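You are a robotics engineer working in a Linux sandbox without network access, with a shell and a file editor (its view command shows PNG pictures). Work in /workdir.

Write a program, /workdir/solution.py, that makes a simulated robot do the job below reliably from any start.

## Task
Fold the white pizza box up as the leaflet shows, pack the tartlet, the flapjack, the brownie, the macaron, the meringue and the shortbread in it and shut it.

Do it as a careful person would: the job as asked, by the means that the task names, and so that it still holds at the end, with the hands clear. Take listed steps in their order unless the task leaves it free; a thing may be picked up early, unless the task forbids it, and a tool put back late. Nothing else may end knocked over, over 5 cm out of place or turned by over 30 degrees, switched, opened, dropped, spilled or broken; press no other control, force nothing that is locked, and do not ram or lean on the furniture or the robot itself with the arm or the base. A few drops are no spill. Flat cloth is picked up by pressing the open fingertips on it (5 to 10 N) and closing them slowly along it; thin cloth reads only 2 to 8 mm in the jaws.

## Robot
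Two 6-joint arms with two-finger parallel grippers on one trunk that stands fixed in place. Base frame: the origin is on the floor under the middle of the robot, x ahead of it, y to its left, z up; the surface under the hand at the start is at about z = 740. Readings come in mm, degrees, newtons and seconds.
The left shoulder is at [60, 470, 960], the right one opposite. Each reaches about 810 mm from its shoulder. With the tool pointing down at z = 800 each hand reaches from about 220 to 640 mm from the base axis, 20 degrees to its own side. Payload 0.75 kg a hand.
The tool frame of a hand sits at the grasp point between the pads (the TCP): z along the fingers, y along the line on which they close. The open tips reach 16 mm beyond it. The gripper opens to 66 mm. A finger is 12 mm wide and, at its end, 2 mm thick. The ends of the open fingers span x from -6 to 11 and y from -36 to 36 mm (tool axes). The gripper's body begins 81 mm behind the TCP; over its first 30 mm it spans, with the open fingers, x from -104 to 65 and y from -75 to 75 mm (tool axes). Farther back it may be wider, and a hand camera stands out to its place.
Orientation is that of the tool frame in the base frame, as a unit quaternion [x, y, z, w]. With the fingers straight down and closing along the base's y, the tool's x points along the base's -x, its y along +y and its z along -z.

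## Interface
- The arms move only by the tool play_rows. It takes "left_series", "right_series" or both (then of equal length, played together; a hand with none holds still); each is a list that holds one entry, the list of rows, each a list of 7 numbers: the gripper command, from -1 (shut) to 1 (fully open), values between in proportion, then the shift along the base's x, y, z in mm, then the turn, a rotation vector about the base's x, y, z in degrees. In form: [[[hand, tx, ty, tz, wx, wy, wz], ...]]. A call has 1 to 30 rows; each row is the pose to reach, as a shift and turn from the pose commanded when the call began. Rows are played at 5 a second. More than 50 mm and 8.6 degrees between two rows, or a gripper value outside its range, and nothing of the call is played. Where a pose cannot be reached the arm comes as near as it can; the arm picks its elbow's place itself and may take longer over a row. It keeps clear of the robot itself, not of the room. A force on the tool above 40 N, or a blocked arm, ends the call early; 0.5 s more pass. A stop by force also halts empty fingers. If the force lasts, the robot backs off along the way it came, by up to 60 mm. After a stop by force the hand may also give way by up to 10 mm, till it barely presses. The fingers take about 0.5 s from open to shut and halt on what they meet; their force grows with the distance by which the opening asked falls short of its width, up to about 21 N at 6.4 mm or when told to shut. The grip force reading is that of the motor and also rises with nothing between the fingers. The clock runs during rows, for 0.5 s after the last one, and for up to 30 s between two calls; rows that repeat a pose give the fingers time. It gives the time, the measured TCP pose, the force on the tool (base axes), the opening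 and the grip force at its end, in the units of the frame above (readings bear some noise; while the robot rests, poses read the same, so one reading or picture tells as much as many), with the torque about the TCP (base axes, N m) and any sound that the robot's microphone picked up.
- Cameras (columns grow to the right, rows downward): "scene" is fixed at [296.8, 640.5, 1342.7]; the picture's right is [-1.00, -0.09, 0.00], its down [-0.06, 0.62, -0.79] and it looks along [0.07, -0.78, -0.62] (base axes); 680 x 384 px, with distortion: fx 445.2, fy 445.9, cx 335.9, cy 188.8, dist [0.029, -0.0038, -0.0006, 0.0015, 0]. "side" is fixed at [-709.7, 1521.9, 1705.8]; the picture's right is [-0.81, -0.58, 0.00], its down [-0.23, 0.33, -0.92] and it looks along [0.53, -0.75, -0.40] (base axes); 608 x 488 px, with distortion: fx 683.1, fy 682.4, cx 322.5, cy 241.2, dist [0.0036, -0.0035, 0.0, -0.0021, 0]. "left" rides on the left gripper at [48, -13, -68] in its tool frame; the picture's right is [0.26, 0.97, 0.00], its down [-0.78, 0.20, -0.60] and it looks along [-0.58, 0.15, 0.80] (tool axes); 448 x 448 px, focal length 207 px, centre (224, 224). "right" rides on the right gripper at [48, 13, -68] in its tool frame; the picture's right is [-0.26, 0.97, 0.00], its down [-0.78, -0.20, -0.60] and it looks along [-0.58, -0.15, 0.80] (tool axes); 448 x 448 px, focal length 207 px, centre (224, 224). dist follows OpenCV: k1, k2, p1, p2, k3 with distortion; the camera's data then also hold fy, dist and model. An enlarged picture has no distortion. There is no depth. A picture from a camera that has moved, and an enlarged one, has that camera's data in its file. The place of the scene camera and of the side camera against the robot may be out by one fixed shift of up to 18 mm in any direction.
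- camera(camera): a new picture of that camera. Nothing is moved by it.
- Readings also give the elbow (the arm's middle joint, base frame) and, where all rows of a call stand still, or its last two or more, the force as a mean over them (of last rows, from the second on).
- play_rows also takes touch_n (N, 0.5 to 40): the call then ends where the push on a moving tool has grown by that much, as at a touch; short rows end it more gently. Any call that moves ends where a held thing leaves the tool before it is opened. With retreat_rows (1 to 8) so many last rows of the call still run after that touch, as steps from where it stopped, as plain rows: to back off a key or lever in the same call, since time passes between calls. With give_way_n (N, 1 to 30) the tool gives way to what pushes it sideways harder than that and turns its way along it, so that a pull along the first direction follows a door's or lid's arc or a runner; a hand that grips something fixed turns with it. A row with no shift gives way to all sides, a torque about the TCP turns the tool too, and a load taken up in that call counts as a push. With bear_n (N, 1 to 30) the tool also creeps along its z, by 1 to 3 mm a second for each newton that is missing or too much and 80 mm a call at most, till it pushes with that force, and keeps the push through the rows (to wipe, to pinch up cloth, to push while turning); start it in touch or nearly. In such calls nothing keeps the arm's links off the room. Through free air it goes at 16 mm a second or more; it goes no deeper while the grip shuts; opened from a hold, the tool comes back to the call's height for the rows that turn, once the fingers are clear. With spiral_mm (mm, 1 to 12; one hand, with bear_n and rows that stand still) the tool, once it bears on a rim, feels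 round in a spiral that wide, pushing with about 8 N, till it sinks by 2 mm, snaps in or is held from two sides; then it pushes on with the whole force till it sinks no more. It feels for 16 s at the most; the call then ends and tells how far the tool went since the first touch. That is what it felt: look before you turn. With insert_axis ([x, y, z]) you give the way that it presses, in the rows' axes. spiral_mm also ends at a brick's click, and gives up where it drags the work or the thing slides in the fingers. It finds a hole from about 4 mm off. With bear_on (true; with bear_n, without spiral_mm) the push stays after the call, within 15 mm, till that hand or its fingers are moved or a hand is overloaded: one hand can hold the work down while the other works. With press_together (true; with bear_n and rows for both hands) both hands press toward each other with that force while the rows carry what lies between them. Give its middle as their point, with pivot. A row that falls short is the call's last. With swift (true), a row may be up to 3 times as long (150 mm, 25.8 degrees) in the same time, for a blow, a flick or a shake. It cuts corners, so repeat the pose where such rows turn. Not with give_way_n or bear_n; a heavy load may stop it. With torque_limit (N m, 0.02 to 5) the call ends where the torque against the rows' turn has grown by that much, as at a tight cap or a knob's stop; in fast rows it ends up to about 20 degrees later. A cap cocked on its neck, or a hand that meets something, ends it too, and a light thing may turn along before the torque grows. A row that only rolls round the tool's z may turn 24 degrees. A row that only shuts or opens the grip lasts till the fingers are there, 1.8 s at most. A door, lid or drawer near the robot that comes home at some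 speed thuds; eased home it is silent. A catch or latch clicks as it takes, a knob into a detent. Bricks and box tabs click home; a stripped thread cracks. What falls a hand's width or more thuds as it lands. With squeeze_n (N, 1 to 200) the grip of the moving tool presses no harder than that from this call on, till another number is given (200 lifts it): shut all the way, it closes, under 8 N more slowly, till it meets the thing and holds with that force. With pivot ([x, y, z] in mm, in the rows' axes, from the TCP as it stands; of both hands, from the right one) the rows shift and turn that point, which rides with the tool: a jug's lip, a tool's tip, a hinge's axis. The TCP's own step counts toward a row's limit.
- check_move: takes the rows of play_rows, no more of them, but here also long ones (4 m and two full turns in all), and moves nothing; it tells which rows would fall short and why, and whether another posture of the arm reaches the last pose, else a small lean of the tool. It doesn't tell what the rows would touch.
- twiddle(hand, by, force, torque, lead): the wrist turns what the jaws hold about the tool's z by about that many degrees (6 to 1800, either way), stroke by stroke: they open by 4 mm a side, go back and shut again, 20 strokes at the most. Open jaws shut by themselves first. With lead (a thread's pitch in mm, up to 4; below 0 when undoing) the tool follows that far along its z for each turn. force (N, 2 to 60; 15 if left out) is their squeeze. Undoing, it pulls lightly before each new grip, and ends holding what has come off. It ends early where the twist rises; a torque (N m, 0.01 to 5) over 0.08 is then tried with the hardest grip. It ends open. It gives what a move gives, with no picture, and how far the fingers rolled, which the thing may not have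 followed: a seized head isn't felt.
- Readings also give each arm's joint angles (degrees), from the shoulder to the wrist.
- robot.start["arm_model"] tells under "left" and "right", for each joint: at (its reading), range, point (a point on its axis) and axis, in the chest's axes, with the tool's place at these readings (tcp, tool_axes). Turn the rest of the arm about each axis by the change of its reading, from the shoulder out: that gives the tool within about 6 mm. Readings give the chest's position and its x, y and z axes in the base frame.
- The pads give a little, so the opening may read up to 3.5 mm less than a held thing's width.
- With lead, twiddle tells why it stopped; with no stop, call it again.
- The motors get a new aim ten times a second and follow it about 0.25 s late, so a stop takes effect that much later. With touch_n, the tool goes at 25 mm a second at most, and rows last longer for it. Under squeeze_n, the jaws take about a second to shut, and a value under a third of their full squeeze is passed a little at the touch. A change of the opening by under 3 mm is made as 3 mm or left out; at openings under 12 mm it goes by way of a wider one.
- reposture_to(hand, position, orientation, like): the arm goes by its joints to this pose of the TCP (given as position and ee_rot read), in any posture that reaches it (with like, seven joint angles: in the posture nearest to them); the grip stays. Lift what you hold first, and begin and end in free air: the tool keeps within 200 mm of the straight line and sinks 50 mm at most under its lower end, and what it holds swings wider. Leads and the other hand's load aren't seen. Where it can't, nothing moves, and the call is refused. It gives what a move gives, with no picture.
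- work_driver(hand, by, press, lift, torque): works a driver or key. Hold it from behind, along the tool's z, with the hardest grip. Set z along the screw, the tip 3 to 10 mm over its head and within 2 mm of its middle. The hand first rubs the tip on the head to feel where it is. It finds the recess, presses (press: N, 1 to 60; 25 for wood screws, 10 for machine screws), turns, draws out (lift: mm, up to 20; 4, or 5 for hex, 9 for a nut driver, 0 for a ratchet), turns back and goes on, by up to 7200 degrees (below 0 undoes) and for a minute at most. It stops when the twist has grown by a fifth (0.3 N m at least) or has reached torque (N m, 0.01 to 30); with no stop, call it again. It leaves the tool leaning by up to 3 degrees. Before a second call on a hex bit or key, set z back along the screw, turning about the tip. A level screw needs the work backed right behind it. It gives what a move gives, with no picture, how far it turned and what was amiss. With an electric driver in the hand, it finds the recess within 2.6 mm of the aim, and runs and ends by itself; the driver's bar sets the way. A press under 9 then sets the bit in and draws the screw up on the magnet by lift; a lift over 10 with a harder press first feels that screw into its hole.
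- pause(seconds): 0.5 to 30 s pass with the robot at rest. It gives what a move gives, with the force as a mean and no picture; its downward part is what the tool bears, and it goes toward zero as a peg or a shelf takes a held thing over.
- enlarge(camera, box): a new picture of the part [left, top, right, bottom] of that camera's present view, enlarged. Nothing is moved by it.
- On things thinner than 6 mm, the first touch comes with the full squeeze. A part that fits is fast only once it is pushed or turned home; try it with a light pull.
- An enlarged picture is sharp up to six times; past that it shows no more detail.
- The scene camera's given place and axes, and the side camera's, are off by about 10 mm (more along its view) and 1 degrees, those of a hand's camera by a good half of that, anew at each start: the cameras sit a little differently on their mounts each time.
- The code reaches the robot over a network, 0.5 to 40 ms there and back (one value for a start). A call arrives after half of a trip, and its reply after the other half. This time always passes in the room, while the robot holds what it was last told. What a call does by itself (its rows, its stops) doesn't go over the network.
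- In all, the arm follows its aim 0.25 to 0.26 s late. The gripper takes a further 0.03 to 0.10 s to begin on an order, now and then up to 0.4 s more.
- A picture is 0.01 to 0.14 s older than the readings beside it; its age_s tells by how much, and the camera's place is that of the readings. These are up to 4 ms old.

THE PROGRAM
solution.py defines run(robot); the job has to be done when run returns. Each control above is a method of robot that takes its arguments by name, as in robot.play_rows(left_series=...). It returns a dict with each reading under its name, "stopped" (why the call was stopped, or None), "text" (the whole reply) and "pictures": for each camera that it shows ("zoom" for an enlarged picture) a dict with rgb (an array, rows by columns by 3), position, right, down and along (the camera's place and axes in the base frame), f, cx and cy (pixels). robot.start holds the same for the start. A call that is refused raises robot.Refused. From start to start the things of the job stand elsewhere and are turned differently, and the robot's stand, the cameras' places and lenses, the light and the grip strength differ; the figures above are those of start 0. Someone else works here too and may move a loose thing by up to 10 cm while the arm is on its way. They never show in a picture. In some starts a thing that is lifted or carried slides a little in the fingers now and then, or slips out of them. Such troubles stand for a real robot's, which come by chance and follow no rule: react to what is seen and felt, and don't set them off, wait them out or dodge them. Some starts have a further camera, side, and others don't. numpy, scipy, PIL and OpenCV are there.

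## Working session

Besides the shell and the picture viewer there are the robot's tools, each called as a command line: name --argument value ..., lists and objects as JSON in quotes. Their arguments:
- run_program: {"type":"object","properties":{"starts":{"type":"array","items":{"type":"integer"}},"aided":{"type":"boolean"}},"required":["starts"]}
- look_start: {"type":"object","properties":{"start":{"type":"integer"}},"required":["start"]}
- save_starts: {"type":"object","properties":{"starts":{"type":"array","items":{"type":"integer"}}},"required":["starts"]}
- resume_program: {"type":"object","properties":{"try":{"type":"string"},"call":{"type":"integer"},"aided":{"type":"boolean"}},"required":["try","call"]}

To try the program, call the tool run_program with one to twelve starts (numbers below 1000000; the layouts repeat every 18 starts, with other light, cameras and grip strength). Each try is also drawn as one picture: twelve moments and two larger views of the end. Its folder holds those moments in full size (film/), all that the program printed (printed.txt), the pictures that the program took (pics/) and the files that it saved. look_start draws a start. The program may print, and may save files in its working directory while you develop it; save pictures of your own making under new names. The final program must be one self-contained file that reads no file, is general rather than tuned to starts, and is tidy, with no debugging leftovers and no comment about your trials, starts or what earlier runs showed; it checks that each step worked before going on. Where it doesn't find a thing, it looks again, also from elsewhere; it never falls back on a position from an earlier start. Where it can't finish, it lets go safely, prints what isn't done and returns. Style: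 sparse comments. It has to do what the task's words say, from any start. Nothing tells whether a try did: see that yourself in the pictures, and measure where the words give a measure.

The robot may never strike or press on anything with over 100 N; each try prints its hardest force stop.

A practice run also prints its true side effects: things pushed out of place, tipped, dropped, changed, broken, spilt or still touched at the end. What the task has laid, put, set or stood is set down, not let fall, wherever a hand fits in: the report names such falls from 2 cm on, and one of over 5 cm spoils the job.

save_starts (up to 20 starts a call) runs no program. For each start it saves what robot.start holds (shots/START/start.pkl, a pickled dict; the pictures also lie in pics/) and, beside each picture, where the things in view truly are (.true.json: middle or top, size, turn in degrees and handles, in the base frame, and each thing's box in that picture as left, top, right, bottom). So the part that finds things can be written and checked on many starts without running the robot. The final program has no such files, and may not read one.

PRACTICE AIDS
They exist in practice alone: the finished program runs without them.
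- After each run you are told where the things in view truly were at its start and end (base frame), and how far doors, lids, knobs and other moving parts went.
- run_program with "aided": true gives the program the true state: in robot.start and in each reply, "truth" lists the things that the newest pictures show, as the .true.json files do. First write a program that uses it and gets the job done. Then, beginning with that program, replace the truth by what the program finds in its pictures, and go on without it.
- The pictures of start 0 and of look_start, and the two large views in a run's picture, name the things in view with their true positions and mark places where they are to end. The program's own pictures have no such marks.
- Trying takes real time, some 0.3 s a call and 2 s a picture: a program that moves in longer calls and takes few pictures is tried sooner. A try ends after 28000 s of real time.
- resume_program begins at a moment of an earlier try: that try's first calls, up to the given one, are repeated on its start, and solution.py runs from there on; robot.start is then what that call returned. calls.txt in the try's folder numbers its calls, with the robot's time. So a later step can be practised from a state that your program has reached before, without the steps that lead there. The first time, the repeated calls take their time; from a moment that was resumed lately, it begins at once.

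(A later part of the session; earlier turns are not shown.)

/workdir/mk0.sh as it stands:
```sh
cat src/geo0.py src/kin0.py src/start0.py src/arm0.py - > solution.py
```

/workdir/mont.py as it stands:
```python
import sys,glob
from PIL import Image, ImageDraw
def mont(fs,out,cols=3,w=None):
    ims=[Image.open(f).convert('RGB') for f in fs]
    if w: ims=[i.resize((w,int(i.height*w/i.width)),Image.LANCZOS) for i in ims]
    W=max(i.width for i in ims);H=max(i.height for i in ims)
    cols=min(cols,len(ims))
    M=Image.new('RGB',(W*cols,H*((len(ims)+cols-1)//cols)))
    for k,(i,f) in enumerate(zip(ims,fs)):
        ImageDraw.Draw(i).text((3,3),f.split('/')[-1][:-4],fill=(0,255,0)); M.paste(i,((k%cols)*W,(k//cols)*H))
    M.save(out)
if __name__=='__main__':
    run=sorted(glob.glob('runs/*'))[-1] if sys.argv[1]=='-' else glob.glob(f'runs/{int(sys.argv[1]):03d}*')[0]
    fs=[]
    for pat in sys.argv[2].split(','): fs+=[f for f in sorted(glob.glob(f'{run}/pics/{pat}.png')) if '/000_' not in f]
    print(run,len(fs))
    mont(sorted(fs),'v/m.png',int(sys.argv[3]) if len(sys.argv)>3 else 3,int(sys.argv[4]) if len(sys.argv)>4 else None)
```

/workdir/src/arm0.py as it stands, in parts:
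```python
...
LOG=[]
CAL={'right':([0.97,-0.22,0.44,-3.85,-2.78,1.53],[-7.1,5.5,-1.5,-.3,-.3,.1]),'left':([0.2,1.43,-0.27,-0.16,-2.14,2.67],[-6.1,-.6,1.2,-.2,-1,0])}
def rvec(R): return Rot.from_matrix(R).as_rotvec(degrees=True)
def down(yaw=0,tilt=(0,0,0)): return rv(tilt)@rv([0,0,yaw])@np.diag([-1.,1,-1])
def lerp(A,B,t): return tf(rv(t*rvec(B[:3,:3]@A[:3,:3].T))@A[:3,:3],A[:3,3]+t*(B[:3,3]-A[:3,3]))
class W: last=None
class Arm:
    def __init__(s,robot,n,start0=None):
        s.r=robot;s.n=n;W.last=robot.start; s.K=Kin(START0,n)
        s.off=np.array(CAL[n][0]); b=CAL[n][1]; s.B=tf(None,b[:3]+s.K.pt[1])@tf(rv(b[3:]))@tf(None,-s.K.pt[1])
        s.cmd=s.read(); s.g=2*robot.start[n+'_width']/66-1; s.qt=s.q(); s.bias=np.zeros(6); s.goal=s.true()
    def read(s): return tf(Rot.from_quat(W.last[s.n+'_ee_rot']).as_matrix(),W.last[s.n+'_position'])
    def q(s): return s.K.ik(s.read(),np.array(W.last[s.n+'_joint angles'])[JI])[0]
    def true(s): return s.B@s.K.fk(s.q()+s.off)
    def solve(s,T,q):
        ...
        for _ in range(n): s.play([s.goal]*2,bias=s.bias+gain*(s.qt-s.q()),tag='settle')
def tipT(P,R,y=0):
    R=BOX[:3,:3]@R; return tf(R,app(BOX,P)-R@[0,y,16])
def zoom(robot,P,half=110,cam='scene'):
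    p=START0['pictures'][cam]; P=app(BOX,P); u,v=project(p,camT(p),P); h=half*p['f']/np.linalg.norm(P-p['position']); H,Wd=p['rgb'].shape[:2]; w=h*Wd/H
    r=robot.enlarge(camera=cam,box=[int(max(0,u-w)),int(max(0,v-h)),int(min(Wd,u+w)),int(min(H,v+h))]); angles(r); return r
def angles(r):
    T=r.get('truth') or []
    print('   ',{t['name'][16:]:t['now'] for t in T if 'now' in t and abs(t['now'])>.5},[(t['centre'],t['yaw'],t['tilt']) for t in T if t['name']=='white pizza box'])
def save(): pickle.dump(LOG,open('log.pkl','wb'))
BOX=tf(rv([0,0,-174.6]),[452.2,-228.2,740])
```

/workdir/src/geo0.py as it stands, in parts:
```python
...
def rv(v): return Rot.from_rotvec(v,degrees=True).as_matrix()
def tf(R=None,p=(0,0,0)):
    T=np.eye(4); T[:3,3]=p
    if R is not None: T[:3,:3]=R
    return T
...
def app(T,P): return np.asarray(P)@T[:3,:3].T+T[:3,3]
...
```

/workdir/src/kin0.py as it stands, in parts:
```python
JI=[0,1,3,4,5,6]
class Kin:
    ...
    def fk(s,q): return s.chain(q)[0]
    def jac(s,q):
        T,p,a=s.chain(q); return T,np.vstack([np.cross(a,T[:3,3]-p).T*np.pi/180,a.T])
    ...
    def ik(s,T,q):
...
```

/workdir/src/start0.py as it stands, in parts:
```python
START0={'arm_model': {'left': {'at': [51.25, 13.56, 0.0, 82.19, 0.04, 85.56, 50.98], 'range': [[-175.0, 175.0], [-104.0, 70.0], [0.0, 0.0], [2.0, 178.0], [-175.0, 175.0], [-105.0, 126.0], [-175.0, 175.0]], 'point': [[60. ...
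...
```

```bash
cd /workdir; python3 - <<'E'
s=open('src/arm0.py').read()
a=s.index('class Arm:'); b=s.index('def tipT')
new='''KP=np.array([1.8,4.8,4.0,1.0,1.8,.6])
class Arm:
    def __init__(s,robot,n,sync=True):
        s.r=robot;s.n=n; s.K=Kin(START0,n)
        if W.last is None: W.last=robot.start
        s.off=np.array(CAL[n][0]); b=CAL[n][1]; s.B=tf(None,b[:3]+s.K.pt[1])@tf(rv(b[3:]))@tf(None,-s.K.pt[1])
        s.cmd=s.read(); s.w=W.last[n+'_width']
        s.bp=np.array([.33,.9,.45,.25,.2,.35]); s.bm=np.array([-.33,-.7,-.85,-.25,-.2,-.35])
        if sync:
            W.last=robot.reposture_to(hand=n,position=list(map(float,s.cmd[:3,3])),orientation=list(map(float,Rot.from_matrix(s.cmd[:3,:3]).as_quat())))
        s.qc=s.q(); s.goal=s.true()
    def read(s): return tf(Rot.from_quat(W.last[s.n+'_ee_rot']).as_matrix(),W.last[s.n+'_position'])
    def q(s): return s.K.ik(s.read(),np.array(W.last[s.n+'_joint angles'])[JI])[0]
    def true(s): return s.B@s.K.fk(s.q()+s.off)
    def solve(s,T,q):
        q,e=s.K.ik(np.linalg.inv(s.B)@T,q+s.off)
        if e>1: print('UNREACHABLE',s.n,round(e,1))
        return q-s.off
    def rows(s,Ts,ws=None,press=0):
        rows=[]; s.q0=qe=s.q(); q=qe.copy(); qe=qe.copy(); s.run=np.zeros(6); C=s.cmd
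        for i,T in enumerate(Ts):
            q=s.solve(T,q); d=q-qe; mv=abs(d)>.06
            s.run=np.where(mv,np.where(s.run*d>0,s.run+d,d),s.run); qe=np.where(mv,q,qe)
            mid=(s.bp+s.bm)/2
            if press:
                J=s.K.jac(q)[1]; qc=q+np.where(mv,np.where(d>0,s.bp,s.bm),mid)+J[:3].T@[0,0,-press]*180/np.pi/1000/KP
            else: qc=np.where(s.run>0,qe+s.bp,np.where(s.run<0,qe+s.bm,np.clip(s.qc,qe+.7*s.bm+.3*s.bp,qe+.7*s.bp+.3*s.bm)))
            C=s.K.fk(qc)
            if ws is not None: s.w=float(np.clip(ws[i],0,66))
            rows.append([s.w/33-1,*map(float,C[:3,3]-s.cmd[:3,3]),*map(float,rvec(C[:3,:3]@s.cmd[:3,:3].T))])
        s.cmd=C; s.qc=qc; s.goal=Ts[-1]
        return rows
    def after(s,tag,free):
        q=s.q(); d=s.qc-q
        if free:
            k=np.where(abs(s.run)>.1,.7,0); moved=abs(q-s.q0)>.1
            s.bp=np.where((s.run>0)&(moved|(d>s.bp)),s.bp+k*(d-s.bp),s.bp); s.bm=np.where((s.run<0)&(moved|(d<s.bm)),s.bm+k*(d-s.bm),s.bm)
        if 'measured one' in W.last['text']: s.cmd=s.read(); s.qc=q
        s.report(tag)
    def play(s,Ts,ws=None,tag='',free=True,press=0,**kw):
        rows=s.rows(Ts,ws,press)
        W.last=s.r.play_rows(**{s.n+'_series':[rows]},**kw); s.after(tag,free and not press)
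        return W.last
    def report(s,tag=''):
        T=s.true(); G=s.goal; tip=[0,0,16]
        extra=[l for l in W.last['text'].split('\\n') if 'sound' in l or 'heard' in l]
        print(f"{W.last['time']:.0f}",s.n[0],tag,app(np.linalg.inv(BOX),app(T,tip)),'e',BOX[:3,:3].T@(app(T,tip)-app(G,tip)),rvec(T[:3,:3]@G[:3,:3].T),'F',np.array(W.last[s.n+'_ft_force']),'w',W.last[s.n+'_width'],W.last[s.n+'_finger_force'],W.last['stopped'] or '',*extra)
        LOG.append(dict(arm=s.n,cmd=s.cmd,goal=G,qc=s.qc,run=s.run,q0=s.q0,tag=tag,reply={k:v for k,v in W.last.items() if k!='pictures'}))
    def go(s,T,w=None,step=30,astep=7,hold=0,**kw):
        A=s.goal; n=int(max(1,np.ceil(np.linalg.norm(T[:3,3]-A[:3,3])/step),np.ceil(np.linalg.norm(rvec(T[:3,:3]@A[:3,:3].T))/astep)))
        Ts=[lerp(A,T,min(i,n)/n) for i in range(1,n+1+hold)]
        while Ts:
            s.play(Ts[:30],None if w is None else [w]*30,**kw); Ts=Ts[30:]
    def settle(s,n=2,tol=.7):
        for _ in range(n):
            if np.linalg.norm(app(s.true(),[0,0,16])-app(s.goal,[0,0,16]))<tol: break
            s.play([s.goal],tag='settle')
'''
open('src/arm0.py','w').write(s[:a]+new+s[b:])
E
sh mk0.sh <<'E'
def run(robot):
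    R=Arm(robot,'right')
    # tool y along box +x; inner finger is -y
    def P(psi,w,z=2.8,x=97): return tipT([x,0,z],down(-90,[0,-psi,0]),-w/2)
    print(P(0,60)[:3,:3])
    R.go(P(-2.5,60,30),w=60); R.settle(1)
    R.go(P(-2.5,60,6),step=8); R.settle(2); zoom(robot,[120,0,30],70)
    for top in (20,45):
        R.go(P(-2.5,60,2.8),press=6,hold=1,tag='press'); zoom(robot,[120,0,30],70)
        R.play([P(-2.5,w,2.8) for w in (56,52,51,51)],[56,52,51,51],press=6,tag='close'); zoom(robot,[120,0,30],70)
        R.play([P(a,51-a/45) for a in np.arange(0,top+1,2.5)],[51-a/45 for a in np.arange(0,top+1,2.5)],press=6,tag='turn'); zoom(robot,[120,0,30],70)
        R.play([P(top,w) for w in (55,60,60)],[55,60,60],press=6,tag='open'); zoom(robot,[120,0,30],70)
        R.go(P(-2.5,60,6),step=8); R.settle(1); zoom(robot,[120,0,30],70)
    save()
E
```

```text
(no output)
```

run_program --starts '[0]' --aided true

```text
start 0: the program ran to its end; ended at 26 s after 28 calls; force stops 0; side effects: none; picture: runs/007_start0/film.png
truly, at the start (base frame, mm): white pizza box middle [452.0, -228.0, 741.0], turned -175.0 degrees; tartlet middle [434.0, 248.0, 753.0], turned -114.0 degrees; white pizza box inside top [452.0, -230.0, 743.0], turned -175.0 degrees; flapjack middle [395.0, 176.0, 753.0], turned -30.0 degrees; brownie middle [510.0, 208.0, 754.0], turned -123.0 degrees; macaron middle [471.0, 135.0, 754.0], turned -111.0 degrees; meringue middle [586.0, 167.0, 754.0], turned -25.0 degrees; shortbread middle [547.0, 95.0, 752.0], turned -32.0 degrees; white pizza box right front ear middle [315.0, -108.0, 741.0], turned to -0.0 degrees (shut 90.0, open 0.0); white pizza box right side middle [327.0, -240.0, 741.0], turned to 0.0 degrees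 (shut 90.0, open 0.0); white pizza box front wall middle [440.0, -98.0, 741.0], turned to -0.0 degrees (shut 90.0, open 0.0); small baking tray middle [490.0, 171.0, 744.0], turned -118.0 degrees; white pizza box wall top middle [437.0, -70.0, 741.0], turned to 0.0 degrees (shut 90.0, open 0.0); white pizza box inner wall middle [435.0, -44.0, 741.0], turned to 0.0 degrees (shut 90.0, open 0.0); white pizza box right back ear middle [339.0, -369.0, 741.0], turned to 0.0 degrees (shut 90.0, open 0.0); white pizza box left front ear middle [564.0, -84.0, 741.0], turned to -0.0 degrees (shut 90.0, open 0.0)
truly, at the end (base frame, mm): white pizza box middle [453.0, -227.0, 741.0], turned -174.0 degrees; tartlet middle [434.0, 248.0, 753.0], turned -114.0 degrees; white pizza box inside top [453.0, -229.0, 743.0], turned -174.0 degrees; flapjack middle [395.0, 176.0, 753.0], turned -30.0 degrees; brownie middle [510.0, 208.0, 754.0], turned -123.0 degrees; macaron middle [471.0, 135.0, 754.0], turned -111.0 degrees; meringue middle [586.0, 167.0, 754.0], turned -25.0 degrees; shortbread middle [547.0, 95.0, 752.0], turned -32.0 degrees; white pizza box right side middle [328.0, -239.0, 742.0], turned to 0.1 degrees (shut 90.0, open 0.0); white pizza box right back ear middle [341.0, -369.0, 742.0], turned to 0.1 degrees (shut 90.0, open 0.0); white pizza box right front ear middle [315.0, -107.0, 742.0], turned to 0.0 degrees (shut 90.0, open 0.0); white pizza box back wall middle [466.0, -357.0, 741.0], turned to 0.0 degrees (shut 90.0, open 0.0); white pizza box front wall middle [440.0, -97.0, 742.0], turned to 0.0 degrees (shut 90.0, open 0.0); white pizza box wall top middle [438.0, -69.0, 742.0], turned to -0.0 degrees (shut 90.0, open 0.0); white pizza box inner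 wall middle [435.0, -43.0, 742.0], turned to -0.0 degrees (shut 90.0, open 0.0); white pizza box left side middle [578.0, -215.0, 741.0], turned to -0.0 degrees (shut 90.0, open 0.0)
truly, parts that move: white pizza box right front ear turns from 90 (shut) to 0 (open) degrees: -0 at the start, -0 to -0 on the way, 0 at the end; white pizza box right side turns from 90 (shut) to 0 (open) degrees: 0 at the start, 0 to 0.1 on the way, 0.1 at the end; white pizza box front wall turns from 90 (shut) to 0 (open) degrees: -0 at the start, -0 to -0 on the way, 0 at the end; white pizza box wall top turns from 90 (shut) to 0 (open) degrees: 0 at the start, 0 to 0 on the way, -0 at the end; white pizza box inner wall turns from 90 (shut) to 0 (open) degrees: 0 at the start, 0 to 0 on the way, -0 at the end; white pizza box right back ear turns from 90 (shut) to 0 (open) degrees: 0 at the start, 0 to 0.1 on the way, 0.1 at the end; white pizza box left front ear turns from 90 (shut) to 0 (open) degrees: -0 at the start, -0 to -0 on the way, -0 at the end; white pizza box back wall turns from 90 (shut) to 0 (open) degrees: -0 at the start, -0 to 0.1 on the way, 0 at the end
[[ 0.1 -1.   0. ]
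 [-1.  -0.1  0. ]
 [ 0.   0.  -1. ]]
5 r  [132.3   4.9  20. ] e [ 5.3  4.9 -8.7] [-1.1  1.3 -0.1] F [0.5 0.8 1.3] w 60.2 0.1 
6 r settle [127.6   0.   24.6] e [ 0.7  0.  -4.1] [-0.2  0.5  0.3] F [-0.3  0.2 -1.2] w 60.2 0.2 
7 r  [128.1   1.7   2.3] e [ 1.2  1.7 -2.4] [-0.3  0.1  0.1] F [0.2 0.1 1.3] w 60.2 0.1 
8 r settle [128.5   0.8   3.4] e [ 1.5  0.8 -1.3] [-0.1  0.3 -0.1] F [-0.5 -0.8 -2.3] w 60.2 0.2 
8 r settle [126.9   0.2   4.5] e [-0.1  0.2 -0.2] [-0.2  0.2 -0.2] F [-0.4 -0.7 -2.7] w 60.2 0.0 
    {} [([452.0, -228.0, 741.0], -175.0, 0)]
9 r press [127.4   0.6   1.7] e [0.4 0.6 0.2] [-0.2  0.2  0.1] F [-0.6 -1.2  3.9] w 59.8 0.0 
    {} [([452.0, -228.0, 741.0], -175.0, 0)]
11 r close [124.8   0.4   1.7] e [2.3 0.4 0. ] [-0.   0.1  0.3] F [-3.  -1.8  8. ] w 51.2 0.1 
    {} [([451.0, -228.0, 741.0], -174.0, 0)]
13 r turn [122.4   0.1  11.9] e [1.7 0.1 0.5] [-0.1  0.1  0.4] F [-2.8 -2.7 12.8] w 50.2 0.0 
    {} [([451.0, -228.0, 741.0], -174.0, 0)]
14 r open [125.   -0.2  13.7] e [-0.2 -0.2  0.6] [ 0.1 -0.   0.1] F [-1.9  0.   6. ] w 59.5 0.0 
    {} [([453.0, -227.0, 741.0], -174.0, 0)]
16 r  [127.8  -1.5   5.2] e [ 0.9 -1.5  0.5] [ 0.2  0.5 -0.1] F [ 2.   2.3 -0.8] w 59.8 0.1 
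16 r settle [127.9   0.2   3.9] e [ 0.9  0.2 -0.8] [ 0.  -0.1  0.1] F [ 2.2  1.9 -0.7] w 59.8 0.0 
    {} [([453.0, -227.0, 741.0], -174.0, 0)]
17 r press [128.2   1.1   1.5] e [1.2 1.1 0. ] [-0.2  0.   0.2] F [-0.4 -0.4  2.8] w 60.2 0.4 
    {} [([453.0, -227.0, 741.0], -174.0, 0)]
19 r close [126.4   1.1   1.8] e [3.9 1.1 0.1] [-0.2  0.4  0.3] F [-0.7  0.5  3.5] w 51.8 0.1 
    {} [([452.0, -227.0, 741.0], -174.0, 0)]
23 r turn [116.9  -0.2  21.9] e [ 2.3 -0.2  1.5] [-0.3  0.1 -0.1] F [-3.  -1.8 14. ] w 49.9 0.2 
    {} [([452.0, -227.0, 741.0], -174.0, 0)]
24 r open [117.9  -0.5  25. ] e [-0.3 -0.5  1. ] [-0.  -0.2 -0.2] F [-1.8  0.2  9.7] w 57.9 0.0 
    {} [([452.0, -227.0, 741.0], -174.0, 0)]
26 r  [126.5  -0.4   4.4] e [-0.5 -0.4 -0.3] [-0.  -0.1  0. ] F [ 2.3  0.9 -1.6] w 59.8 0.0 
    {} [([453.0, -227.0, 741.0], -174.0, 0)]
```

```bash
cd /workdir; head -12 $(ls -d runs/* | tail -1)/printed.txt; python3 mont.py - '*' 4 450
```

```text
[[ 0.1 -1.   0. ]
 [-1.  -0.1  0. ]
 [ 0.   0.  -1. ]]
5 r  [132.3   4.9  20. ] e [ 5.3  4.9 -8.7] [-1.1  1.3 -0.1] F [0.5 0.8 1.3] w 60.2 0.1 
6 r settle [127.6   0.   24.6] e [ 0.7  0.  -4.1] [-0.2  0.5  0.3] F [-0.3  0.2 -1.2] w 60.2 0.2 
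7 r  [128.1   1.7   2.3] e [ 1.2  1.7 -2.4] [-0.3  0.1  0.1] F [0.2 0.1 1.3] w 60.2 0.1 
8 r settle [128.5   0.8   3.4] e [ 1.5  0.8 -1.3] [-0.1  0.3 -0.1] F [-0.5 -0.8 -2.3] w 60.2 0.2 
8 r settle [126.9   0.2   4.5] e [-0.1  0.2 -0.2] [-0.2  0.2 -0.2] F [-0.4 -0.7 -2.7] w 60.2 0.0 
    {} [([452.0, -228.0, 741.0], -175.0, 0)]
9 r press [127.4   0.6   1.7] e [0.4 0.6 0.2] [-0.2  0.2  0.1] F [-0.6 -1.2  3.9] w 59.8 0.0 
    {} [([452.0, -228.0, 741.0], -175.0, 0)]
11 r close [124.8   0.4   1.7] e [2.3 0.4 0. ] [-0.   0.1  0.3] F [-3.  -1.8  8. ] w 51.2 0.1 
runs/007_start0 11
```

View /workdir/v/m.png

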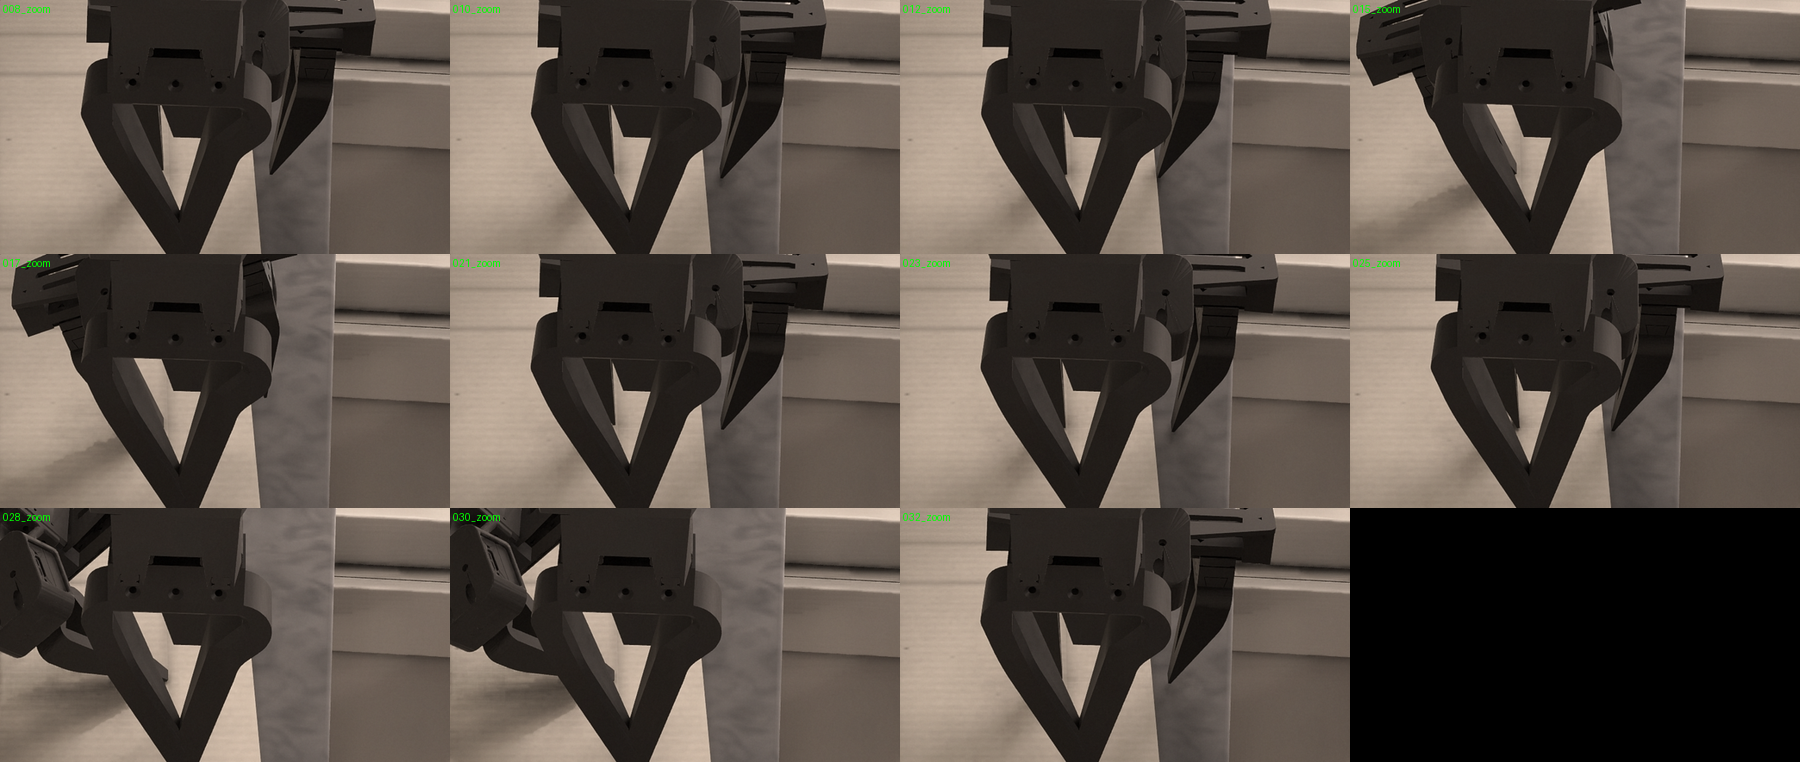

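```bash
cd /workdir; cat >> src/arm0.py <<'E'
def hz(robot,n='right',box=(100,60,360,320)):
    r=robot.enlarge(camera=n,box=list(box)); angles(r); return r
E
sh mk0.sh <<'E'
def run(robot):
    R=Arm(robot,'right'); L=Arm(robot,'left')
    L.go(tf(down(),[250,330,1000]))
    def P(psi,w,z=2.8,x=97): return tipT([x,0,z],down(-90,[0,-psi,0]),-w/2)
    R.go(P(-3.5,60,30),w=60); R.settle(1)
    R.go(P(-3.5,60,7),step=8); R.settle(2)
    for top in (20,45):
        R.go(P(-3.5,60,2.8),press=8,hold=1,tag='press'); hz(robot,box=(230,130,330,230))
        R.play([P(-3.5,w,2.8) for w in (55,50,47,47)],[55,50,47,47],press=8,tag='close'); hz(robot,box=(230,130,330,230))
        R.play([P(a,47) for a in np.arange(0,top+1,2.5)],press=6,tag='turn'); zoom(robot,[120,0,30],70)
        R.play([P(top,w) for w in (55,60,60)],[55,60,60],press=6,tag='open'); zoom(robot,[120,0,30],70)
        R.go(P(-3.5,60,7),step=8); R.settle(1); zoom(robot,[120,0,30],70)
    save()
E
```

```text
(no output)
```

run_program --starts '[0]' --aided true

```text
start 0: the program ran to its end; ended at 30 s after 30 calls; force stops 0; side effects: none; picture: runs/008_start0/film.png
truly, at the start (base frame, mm): white pizza box middle [452.0, -228.0, 741.0], turned -175.0 degrees; tartlet middle [434.0, 248.0, 753.0], turned -114.0 degrees; white pizza box inside top [452.0, -230.0, 743.0], turned -175.0 degrees; flapjack middle [395.0, 176.0, 753.0], turned -30.0 degrees; brownie middle [510.0, 208.0, 754.0], turned -123.0 degrees; macaron middle [471.0, 135.0, 754.0], turned -111.0 degrees; meringue middle [586.0, 167.0, 754.0], turned -25.0 degrees; shortbread middle [547.0, 95.0, 752.0], turned -32.0 degrees; white pizza box right front ear middle [315.0, -108.0, 741.0], turned to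 -0.0 degrees (shut 90.0, open 0.0); white pizza box right side middle [327.0, -240.0, 741.0], turned to 0.0 degrees (shut 90.0, open 0.0); white pizza box front wall middle [440.0, -98.0, 741.0], turned to -0.0 degrees (shut 90.0, open 0.0); small baking tray middle [490.0, 171.0, 744.0], turned -118.0 degrees; white pizza box wall top middle [437.0, -70.0, 741.0], turned to 0.0 degrees (shut 90.0, open 0.0); white pizza box inner wall middle [435.0, -44.0, 741.0], turned to 0.0 degrees (shut 90.0, open 0.0); white pizza box right back ear middle [339.0, -369.0, 741.0], turned to 0.0 degrees (shut 90.0, open 0.0); white pizza box left front ear middle [564.0, -84.0, 741.0], turned to -0.0 degrees (shut 90.0, open 0.0)
truly, at the end (base frame, mm): white pizza box middle [456.0, -224.0, 741.0], turned -174.0 degrees; tartlet middle [434.0, 248.0, 753.0], turned -114.0 degrees; white pizza box inside top [456.0, -226.0, 743.0], turned -174.0 degrees; flapjack middle [395.0, 176.0, 753.0], turned -30.0 degrees; brownie middle [510.0, 208.0, 754.0], turned -123.0 degrees; macaron middle [471.0, 135.0, 754.0], turned -111.0 degrees; meringue middle [586.0, 167.0, 754.0], turned -25.0 degrees; shortbread middle [547.0, 95.0, 752.0], turned -32.0 degrees; white pizza box right side middle [331.0, -236.0, 742.0], turned to 0.1 degrees (shut 90.0, open 0.0); white pizza box right back ear middle [344.0, -366.0, 742.0], turned to 0.2 degrees (shut 90.0, open 0.0); white pizza box right front ear middle [319.0, -104.0, 742.0], turned to 0.3 degrees (shut 90.0, open 0.0); white pizza box back wall middle [469.0, -354.0, 741.0], turned to 0.0 degrees (shut 90.0, open 0.0); white pizza box front wall middle [444.0, -94.0, 742.0], turned to 0.1 degrees (shut 90.0, open 0.0); white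 pizza box wall top middle [441.0, -67.0, 742.0], turned to -0.0 degrees (shut 90.0, open 0.0); white pizza box inner wall middle [439.0, -40.0, 742.0], turned to -0.0 degrees (shut 90.0, open 0.0); white pizza box right lid wing middle [366.0, -494.0, 742.0], turned to 0.0 degrees (shut 90.0, open 0.0)
truly, parts that move: white pizza box right front ear turns from 90 (shut) to 0 (open) degrees: -0 at the start, -0 to 0.3 on the way, 0.3 at the end; white pizza box right side turns from 90 (shut) to 0 (open) degrees: 0 at the start, 0 to 1 on the way, 0.1 at the end; white pizza box front wall turns from 90 (shut) to 0 (open) degrees: -0 at the start, -0 to 0.1 on the way, 0.1 at the end; white pizza box wall top turns from 90 (shut) to 0 (open) degrees: 0 at the start, 0 to 0 on the way, -0 at the end; white pizza box inner wall turns from 90 (shut) to 0 (open) degrees: 0 at the start, 0 to 0 on the way, -0 at the end; white pizza box right back ear turns from 90 (shut) to 0 (open) degrees: 0 at the start, 0 to 0.2 on the way, 0.2 at the end; white pizza box left front ear turns from 90 (shut) to 0 (open) degrees: -0 at the start, -0 to -0 on the way, -0 at the end; white pizza box back wall turns from 90 (shut) to 0 (open) degrees: -0 at the start, -0 to 0.1 on the way, 0 at the end
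4 l  [ 152.7 -575.9  241.1] e [ 4.  -1.2 -2.9] [0.3 0.5 0.3] F [ 2.  -1.7  0.8] w 65.9 0.1 
8 r  [132.5   2.3  20. ] e [ 5.5  2.3 -8.2] [-1.1  1.1 -0.3] F [0.4 0.9 1.2] w 60.2 0.0 
8 r settle [127.9   0.   23.3] e [ 1.   0.  -4.9] [-0.1  0.5 -0. ] F [-0.1  0.3 -0.8] w 60.2 0.0 
10 r  [129.2   1.3   3.1] e [ 2.2  1.3 -2. ] [-0.6  0.4  0.1] F [0.3 0.3 0.5] w 60.2 0.0 
10 r settle [126.8  -0.6   4. ] e [-0.2 -0.6 -1.2] [ 0.1 -0.4  0.3] F [ 1.   1.9 -2.6] w 60.2 0.0 
11 r settle [127.5   1.5   4.8] e [ 0.6  1.5 -0.4] [-0.1  0.2  0.2] F [-0.6  1.  -0.8] w 60.2 0.0 
12 r press [127.6   2.7   1.7] e [0.7 2.7 0.7] [-0.4  0.3 -0.1] F [ 0.7 -1.4 13.3] w 60.2 1.2 
    {} [([452.0, -228.0, 741.0], -175.0, 0)]
13 r close [126.2   1.    1.4] e [5.7 1.  0.1] [-0.4  0.5  0.1] F [-6.1 -2.3 15.8] w 48.0 1.5 
    {} [([449.0, -227.0, 741.0], -174.0, 0)]
16 r turn [120.   -0.6  11.2] e [ 0.9 -0.6  0.4] [-0.1  0.2  0.2] F [-4.6 -1.4 10. ] w 46.1 0.1 
    {'right side': 1.0} [([453.0, -225.0, 741.0], -175.0, 0)]
17 r open [124.4  -0.6  13.7] e [-0.8 -0.6  0.6] [0.1 0.1 0. ] F [0.3 1.7 6.7] w 58.9 0.0 
    {'right side': 1.0} [([455.0, -224.0, 741.0], -174.0, 0)]
18 r  [129.4   0.    4.8] e [ 2.5  0.  -0.4] [-0.3  0.6 -0.1] F [ 1.6  1.5 -1.7] w 59.5 0.1 
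19 r settle [127.5   2.    4.5] e [ 0.6  2.  -0.7] [-0.1  0.2 -0.2] F [ 1.8  2.2 -2. ] w 59.5 0.1 
    {'right side': 1.0} [([455.0, -224.0, 741.0], -174.0, 0)]
20 r press [127.5   2.3   1.6] e [0.6 2.3 0.7] [-0.1  0.1  0. ] F [ 0.5 -1.3 10.2] w 59.5 0.0 
    {'right side': 1.0} [([455.0, -224.0, 741.0], -174.0, 0)]
21 r close [125.6   1.7   1.5] e [5.2 1.7 0.1] [-0.6  0.6  0.1] F [-4.5 -0.9  9.6] w 45.8 0.2 
    {} [([454.0, -224.0, 741.0], -174.0, 0)]
26 r turn [115.6  -0.2  20.5] e [ 2.  -0.2  1. ] [-0.   0.4  0. ] F [-4.1 -0.4 10.6] w 44.8 0.0 
    {} [([455.0, -224.0, 741.0], -174.0, 0)]
27 r open [119.3  -0.3  24.2] e [ 1.1 -0.3  0.2] [ 0.2  0.  -0. ] F [-1.1 -0.4  9.5] w 58.2 0.0 
    {} [([455.0, -224.0, 741.0], -174.0, 0)]
29 r  [128.8   0.8   4. ] e [ 1.8  0.8 -1.2] [-0.   0.1  0.3] F [ 1.8  1.4 -1.7] w 60.2 0.1 
30 r settle [127.9   0.5   4.8] e [ 1.   0.5 -0.4] [-0.1  0.2  0.3] F [-0.8 -1.7 -1.8] w 60.2 0.0 
    {} [([456.0, -224.0, 741.0], -174.0, 0)]
```

```bash
cd /workdir; python3 mont.py - '*' 5 380
```

```text
runs/008_start0 10
```

View /workdir/v/m.png

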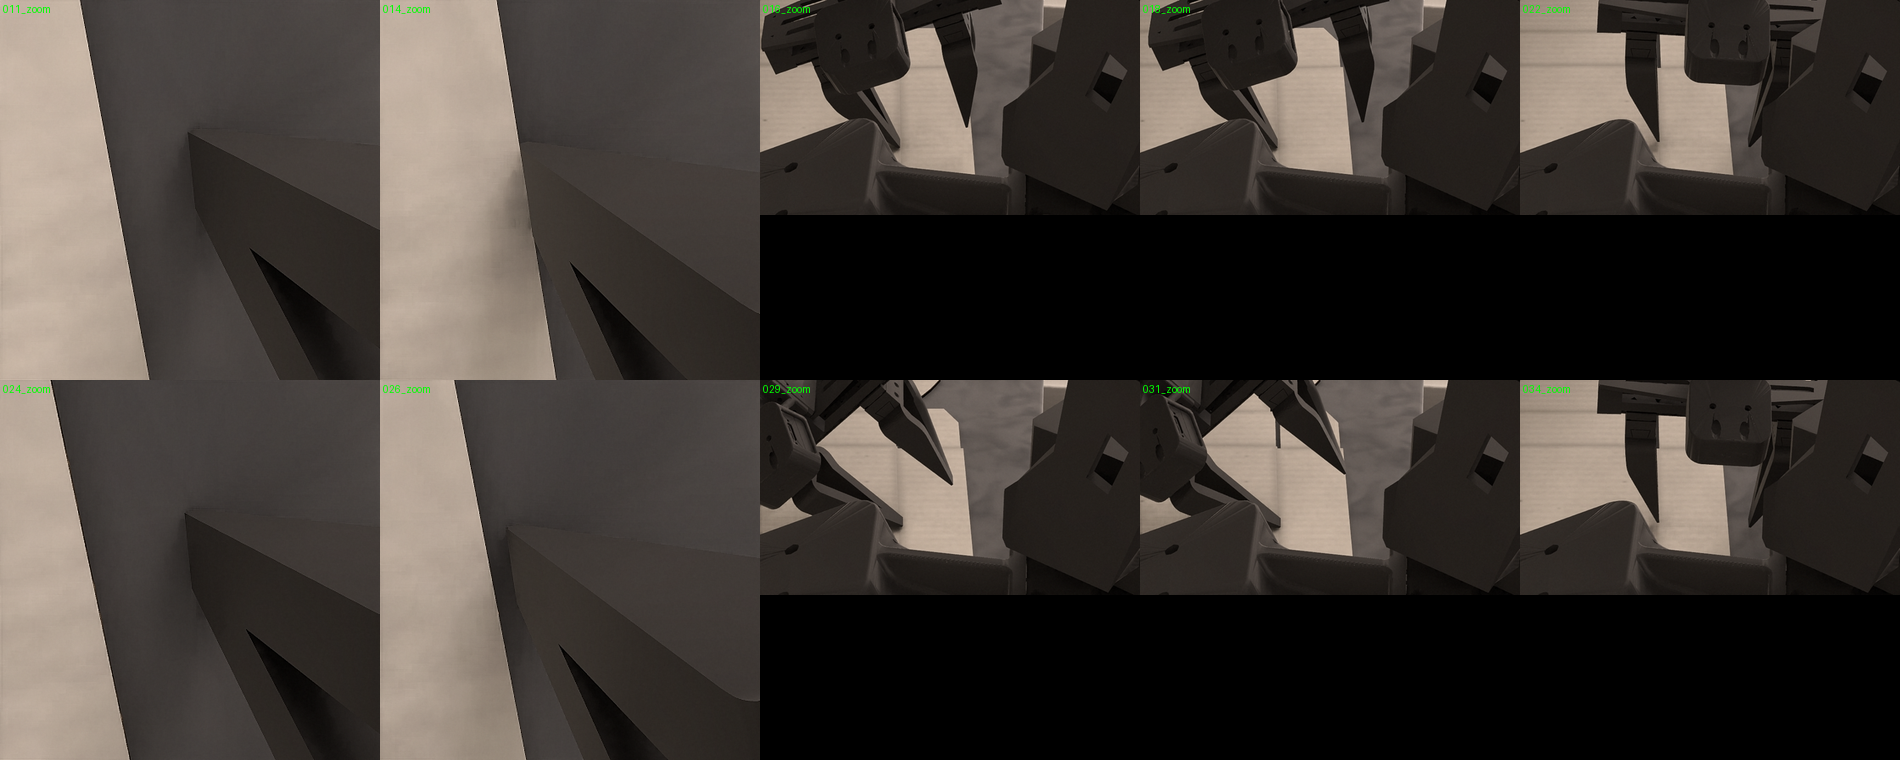

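```bash
cd /workdir; sh mk0.sh <<'E'
def run(robot):
    R=Arm(robot,'right'); L=Arm(robot,'left')
    L.go(tf(down(-60),[100,170,1050]))
    def P(psi,w,z=2.8,x=96): return tipT([x,0,z],down(-90,[0,-psi,0]),-w/2)
    R.go(P(-2,60,30),w=60); R.settle(1)
    R.go(P(-2,60,7),step=8); R.settle(2)
    for top in (20,45):
        R.go(P(-2,60,2.8),press=6,hold=1,tag='press')
        R.play([P(-2,w,2.8) for w in (57,54,53,53,53,53)],[0]*6,press=6,tag='close',squeeze_n=5); hz(robot,box=(230,130,330,230))
        w=W.last['right_width']
        R.play([P(a,w) for a in np.arange(0,top+1,2.5)],press=6,tag='turn'); zoom(robot,[120,0,30],70)
        R.play([P(top,w) for w in (55,60,60)],[60,60,60],press=6,tag='open'); zoom(robot,[120,0,30],70)
        R.go(P(-2,60,7),step=8); R.settle(1); zoom(robot,[120,0,30],70)
    save()
E
```

```text
(no output)
```

run_program --starts '[0]' --aided true

```text
start 0: the program ran to its end; ended at 30 s after 27 calls; force stops 0; side effects: none; picture: runs/009_start0/film.png
truly, at the start (base frame, mm): white pizza box middle [452.0, -228.0, 741.0], turned -175.0 degrees; tartlet middle [434.0, 248.0, 753.0], turned -114.0 degrees; white pizza box inside top [452.0, -230.0, 743.0], turned -175.0 degrees; flapjack middle [395.0, 176.0, 753.0], turned -30.0 degrees; brownie middle [510.0, 208.0, 754.0], turned -123.0 degrees; macaron middle [471.0, 135.0, 754.0], turned -111.0 degrees; meringue middle [586.0, 167.0, 754.0], turned -25.0 degrees; shortbread middle [547.0, 95.0, 752.0], turned -32.0 degrees; white pizza box right front ear middle [315.0, -108.0, 741.0], turned to -0.0 degrees (shut 90.0, open 0.0); white pizza box right side middle [327.0, -240.0, 741.0], turned to 0.0 degrees (shut 90.0, open 0.0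); white pizza box front wall middle [440.0, -98.0, 741.0], turned to -0.0 degrees (shut 90.0, open 0.0); small baking tray middle [490.0, 171.0, 744.0], turned -118.0 degrees; white pizza box wall top middle [437.0, -70.0, 741.0], turned to 0.0 degrees (shut 90.0, open 0.0); white pizza box inner wall middle [435.0, -44.0, 741.0], turned to 0.0 degrees (shut 90.0, open 0.0); white pizza box right back ear middle [339.0, -369.0, 741.0], turned to 0.0 degrees (shut 90.0, open 0.0); white pizza box left front ear middle [564.0, -84.0, 741.0], turned to -0.0 degrees (shut 90.0, open 0.0)
truly, at the end (base frame, mm): white pizza box middle [461.0, -226.0, 741.0], turned -175.0 degrees; tartlet middle [434.0, 248.0, 753.0], turned -114.0 degrees; white pizza box inside top [461.0, -228.0, 743.0], turned -175.0 degrees; flapjack middle [395.0, 176.0, 753.0], turned -30.0 degrees; brownie middle [510.0, 208.0, 754.0], turned -123.0 degrees; macaron middle [471.0, 135.0, 754.0], turned -111.0 degrees; meringue middle [586.0, 167.0, 754.0], turned -25.0 degrees; shortbread middle [547.0, 95.0, 752.0], turned -32.0 degrees; white pizza box right side middle [336.0, -237.0, 742.0], turned to 0.0 degrees (shut 90.0, open 0.0); white pizza box right back ear middle [347.0, -366.0, 742.0], turned to 0.4 degrees (shut 90.0, open 0.0); white pizza box right front ear middle [325.0, -105.0, 742.0], turned to 0.6 degrees (shut 90.0, open 0.0); white pizza box back wall middle [472.0, -357.0, 741.0], turned to 0.0 degrees (shut 90.0, open 0.0); white pizza box front wall middle [450.0, -96.0, 742.0], turned to 0.2 degrees (shut 90.0, open 0.0); white pizza box wall top middle [448.0, -69.0, 742.0], turned to -0.0 degrees (shut 90.0, open 0.0); white pizza box inner wall middle [446.0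, -42.0, 742.0], turned to -0.0 degrees (shut 90.0, open 0.0); white pizza box right lid wing middle [367.0, -494.0, 742.0], turned to 0.1 degrees (shut 90.0, open 0.0)
truly, parts that move: white pizza box right front ear turns from 90 (shut) to 0 (open) degrees: -0 at the start, -0 to 0.6 on the way, 0.6 at the end; white pizza box right side turns from 90 (shut) to 0 (open) degrees: 0 at the start, 0 to 0.3 on the way, 0 at the end; white pizza box front wall turns from 90 (shut) to 0 (open) degrees: -0 at the start, -0 to 0.3 on the way, 0.2 at the end; white pizza box wall top turns from 90 (shut) to 0 (open) degrees: 0 at the start, 0 to 0 on the way, -0 at the end; white pizza box inner wall turns from 90 (shut) to 0 (open) degrees: 0 at the start, 0 to 0 on the way, -0 at the end; white pizza box right back ear turns from 90 (shut) to 0 (open) degrees: 0 at the start, 0 to 0.4 on the way, 0.4 at the end; white pizza box left front ear turns from 90 (shut) to 0 (open) degrees: -0 at the start, -0 to -0 on the way, -0 at the end; white pizza box back wall turns from 90 (shut) to 0 (open) degrees: -0 at the start, -0 to 0.2 on the way, 0 at the end
4 l  [ 315.8 -431.8  289. ] e [ 2.7 -2.3 -5. ] [ 1.2  0.3 -0.1] F [ 1.  -2.8  1. ] w 65.9 0.1 
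8 r  [131.8   3.2  19.7] e [ 5.8  3.2 -9.3] [-1.   1.4 -0.2] F [-0.1  1.   0.4] w 60.2 0.2 
9 r settle [127.1   1.   23.7] e [ 1.1  1.  -5.3] [-0.6  0.4  0.3] F [-0.1 -0.1 -0.7] w 60.2 0.0 
10 r  [127.7   1.6   4. ] e [ 1.7  1.6 -1.9] [-0.3  0.3  0.1] F [-0.4  0.5  1.1] w 60.2 0.1 
11 r settle [126.6   0.3   4.4] e [ 0.6  0.3 -1.6] [ 0.1  0.1 -0.1] F [ 0.  -0.6 -2. ] w 60.2 0.0 
11 r settle [126.1  -0.1   6. ] e [ 0.1 -0.1  0. ] [ 0.1  0.1 -0.3] F [-0.4 -1.1 -2.3] w 60.2 0.0 
12 r press [125.3   0.4   1.8] e [-0.7  0.4  0.1] [-0.  -0.1 -0.1] F [-0.4  0.2  3.1] w 60.2 0.2 
14 r close [122.7   0.1   2.1] e [0.3 0.1 0.2] [0.  0.1 0.1] F [-0.8 -1.5  5.1] w 49.9 5.9 
    {} [([452.0, -228.0, 741.0], -175.0, 0)]
16 r turn [119.1   1.4   8.9] e [-0.4  1.4 -2.4] [-0.2 -0.1  0.3] F [-1.2 -0.9  2.6] w 29.1 0.1 
    {} [([451.0, -228.0, 741.0], -174.0, 0)]
18 r open [122.4  -0.2  13. ] e [-1.8 -0.2 -0. ] [ 0.1 -0.3 -0.2] F [1.4 0.8 8.1] w 59.2 0.1 
    {'right front ear': 0.6} [([460.0, -227.0, 741.0], -175.0, 0)]
19 r  [126.7   0.4   5.6] e [ 0.8  0.4 -0.3] [-0.3  0.3 -0.1] F [ 1.4  1.9 -2.4] w 60.2 0.0 
20 r settle [127.1  -0.4   5.9] e [ 1.1 -0.4 -0.1] [ 0.3 -0.1  0.4] F [ 1.8  2.  -2.7] w 60.2 0.1 
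    {'right front ear': 0.6} [([460.0, -227.0, 741.0], -175.0, 0)]
21 r press [127.8   0.9   1.8] e [1.8 0.9 0.1] [-0.1 -0.   0.1] F [-1.4 -2.1  4.3] w 60.2 0.0 
23 r close [122.9  -0.1   2.3] e [ 0.4 -0.1  0.4] [-0.1 -0.2 -0.2] F [-0.6 -1.1  5.8] w 36.2 4.7 
    {'right front ear': 0.6} [([459.0, -226.0, 741.0], -175.0, 0)]
27 r turn [109.3   2.7   9.7] e [ 0.5  2.7 -5.9] [-0.9 -0.4 -0.1] F [-2.7 -2.   1.7] w 0.0 16.6 
    {'right front ear': 0.6} [([460.0, -226.0, 742.0], -175.0, 0)]
28 r open [116.6  -0.1  24.7] e [-0.6 -0.1  0.7] [-0.3 -0.1  0.2] F [0.9 0.1 9.2] w 57.9 0.0 
    {'right front ear': 0.6} [([461.0, -226.0, 741.0], -175.0, 0)]
30 r  [126.2  -0.6   5.9] e [ 0.3 -0.6 -0.1] [-0.   0.  -0.2] F [ 1.7  1.4 -1.7] w 59.5 0.1 
    {'right front ear': 0.6} [([461.0, -226.0, 741.0], -175.0, 0)]
```

```bash
cd /workdir; python3 mont.py - '*' 4 420
```

```text
runs/009_start0 8
```

View /workdir/v/m.png

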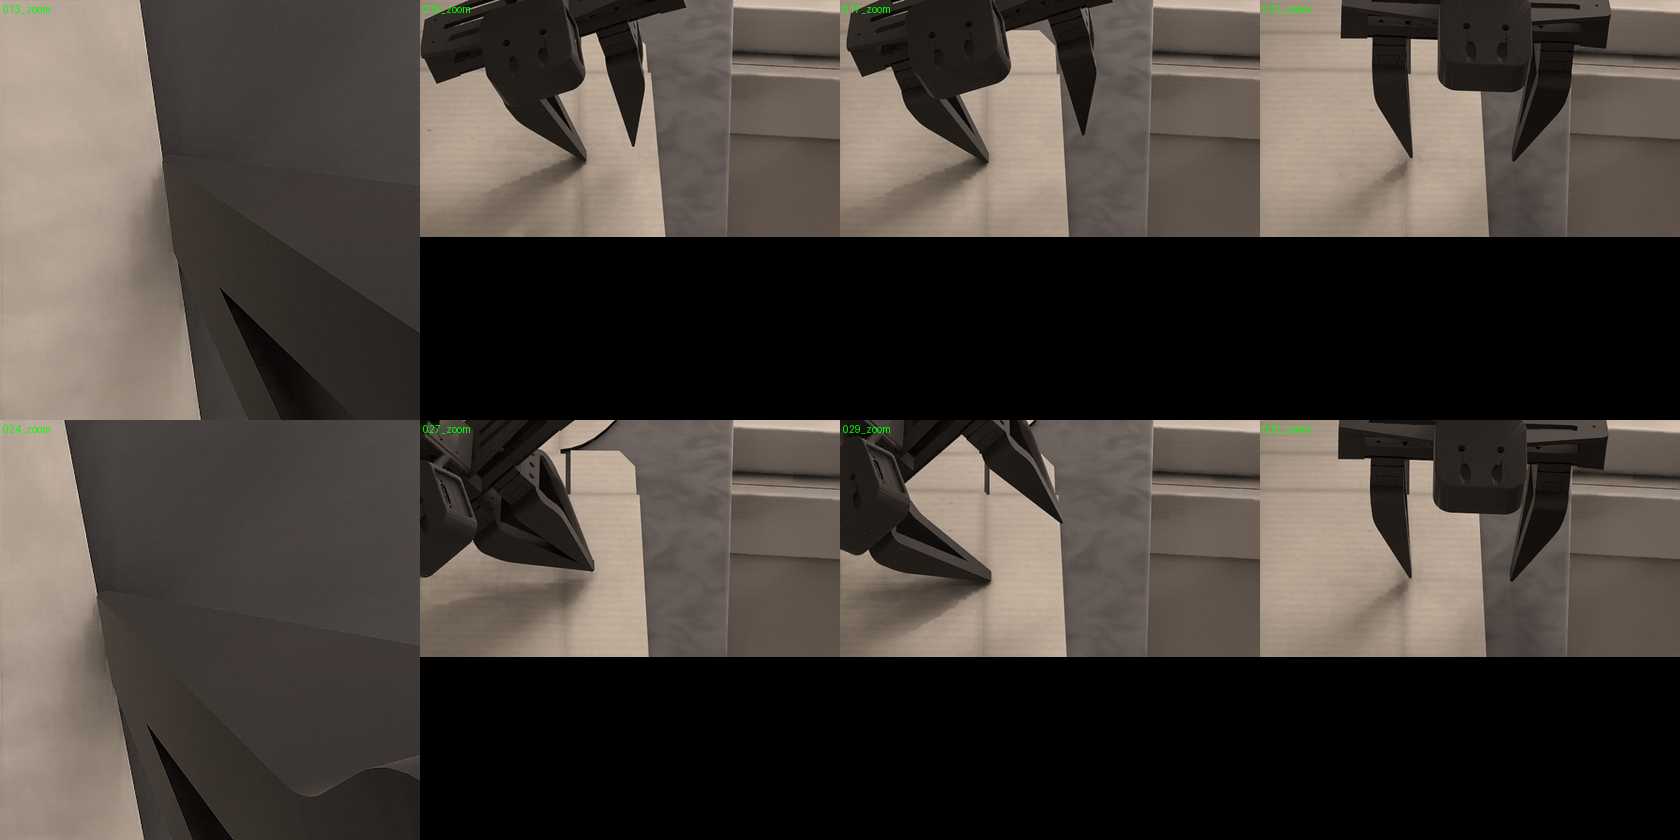

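```bash
cd /workdir; sh mk0.sh <<'E'
def run(robot):
    R=Arm(robot,'right'); L=Arm(robot,'left')
    L.go(tf(down(-60),[100,170,1050]))
    def P(psi,w,z=2.8,x=94): return tipT([x,0,z],down(-90,[0,-psi,0]),-w/2)
    R.go(P(-2,60,30),w=60); R.settle(1)
    R.go(P(-2,60,7),step=8); R.settle(2)
    R.go(P(-2,60,2.8),press=18,hold=1,tag='press')
    R.play([P(-2,w,2.8) for w in (58,56,55,55,55,55)],[0]*6,press=18,tag='close',squeeze_n=5); hz(robot,box=(230,130,330,230))
    w=W.last['right_width']; a0=-2
    for top in (0,3,6,10,20,35):
        R.play([P(a,w) for a in np.linspace(a0,top,4+(top-a0)//3)[1:]],press=18,tag='turn'); zoom(robot,[120,0,30],50); a0=top
    R.play([P(top,w) for w in (55,60,60)],[60,60,60],press=10,tag='open'); zoom(robot,[120,0,30],70)
    save()
E
```

```text
(no output)
```

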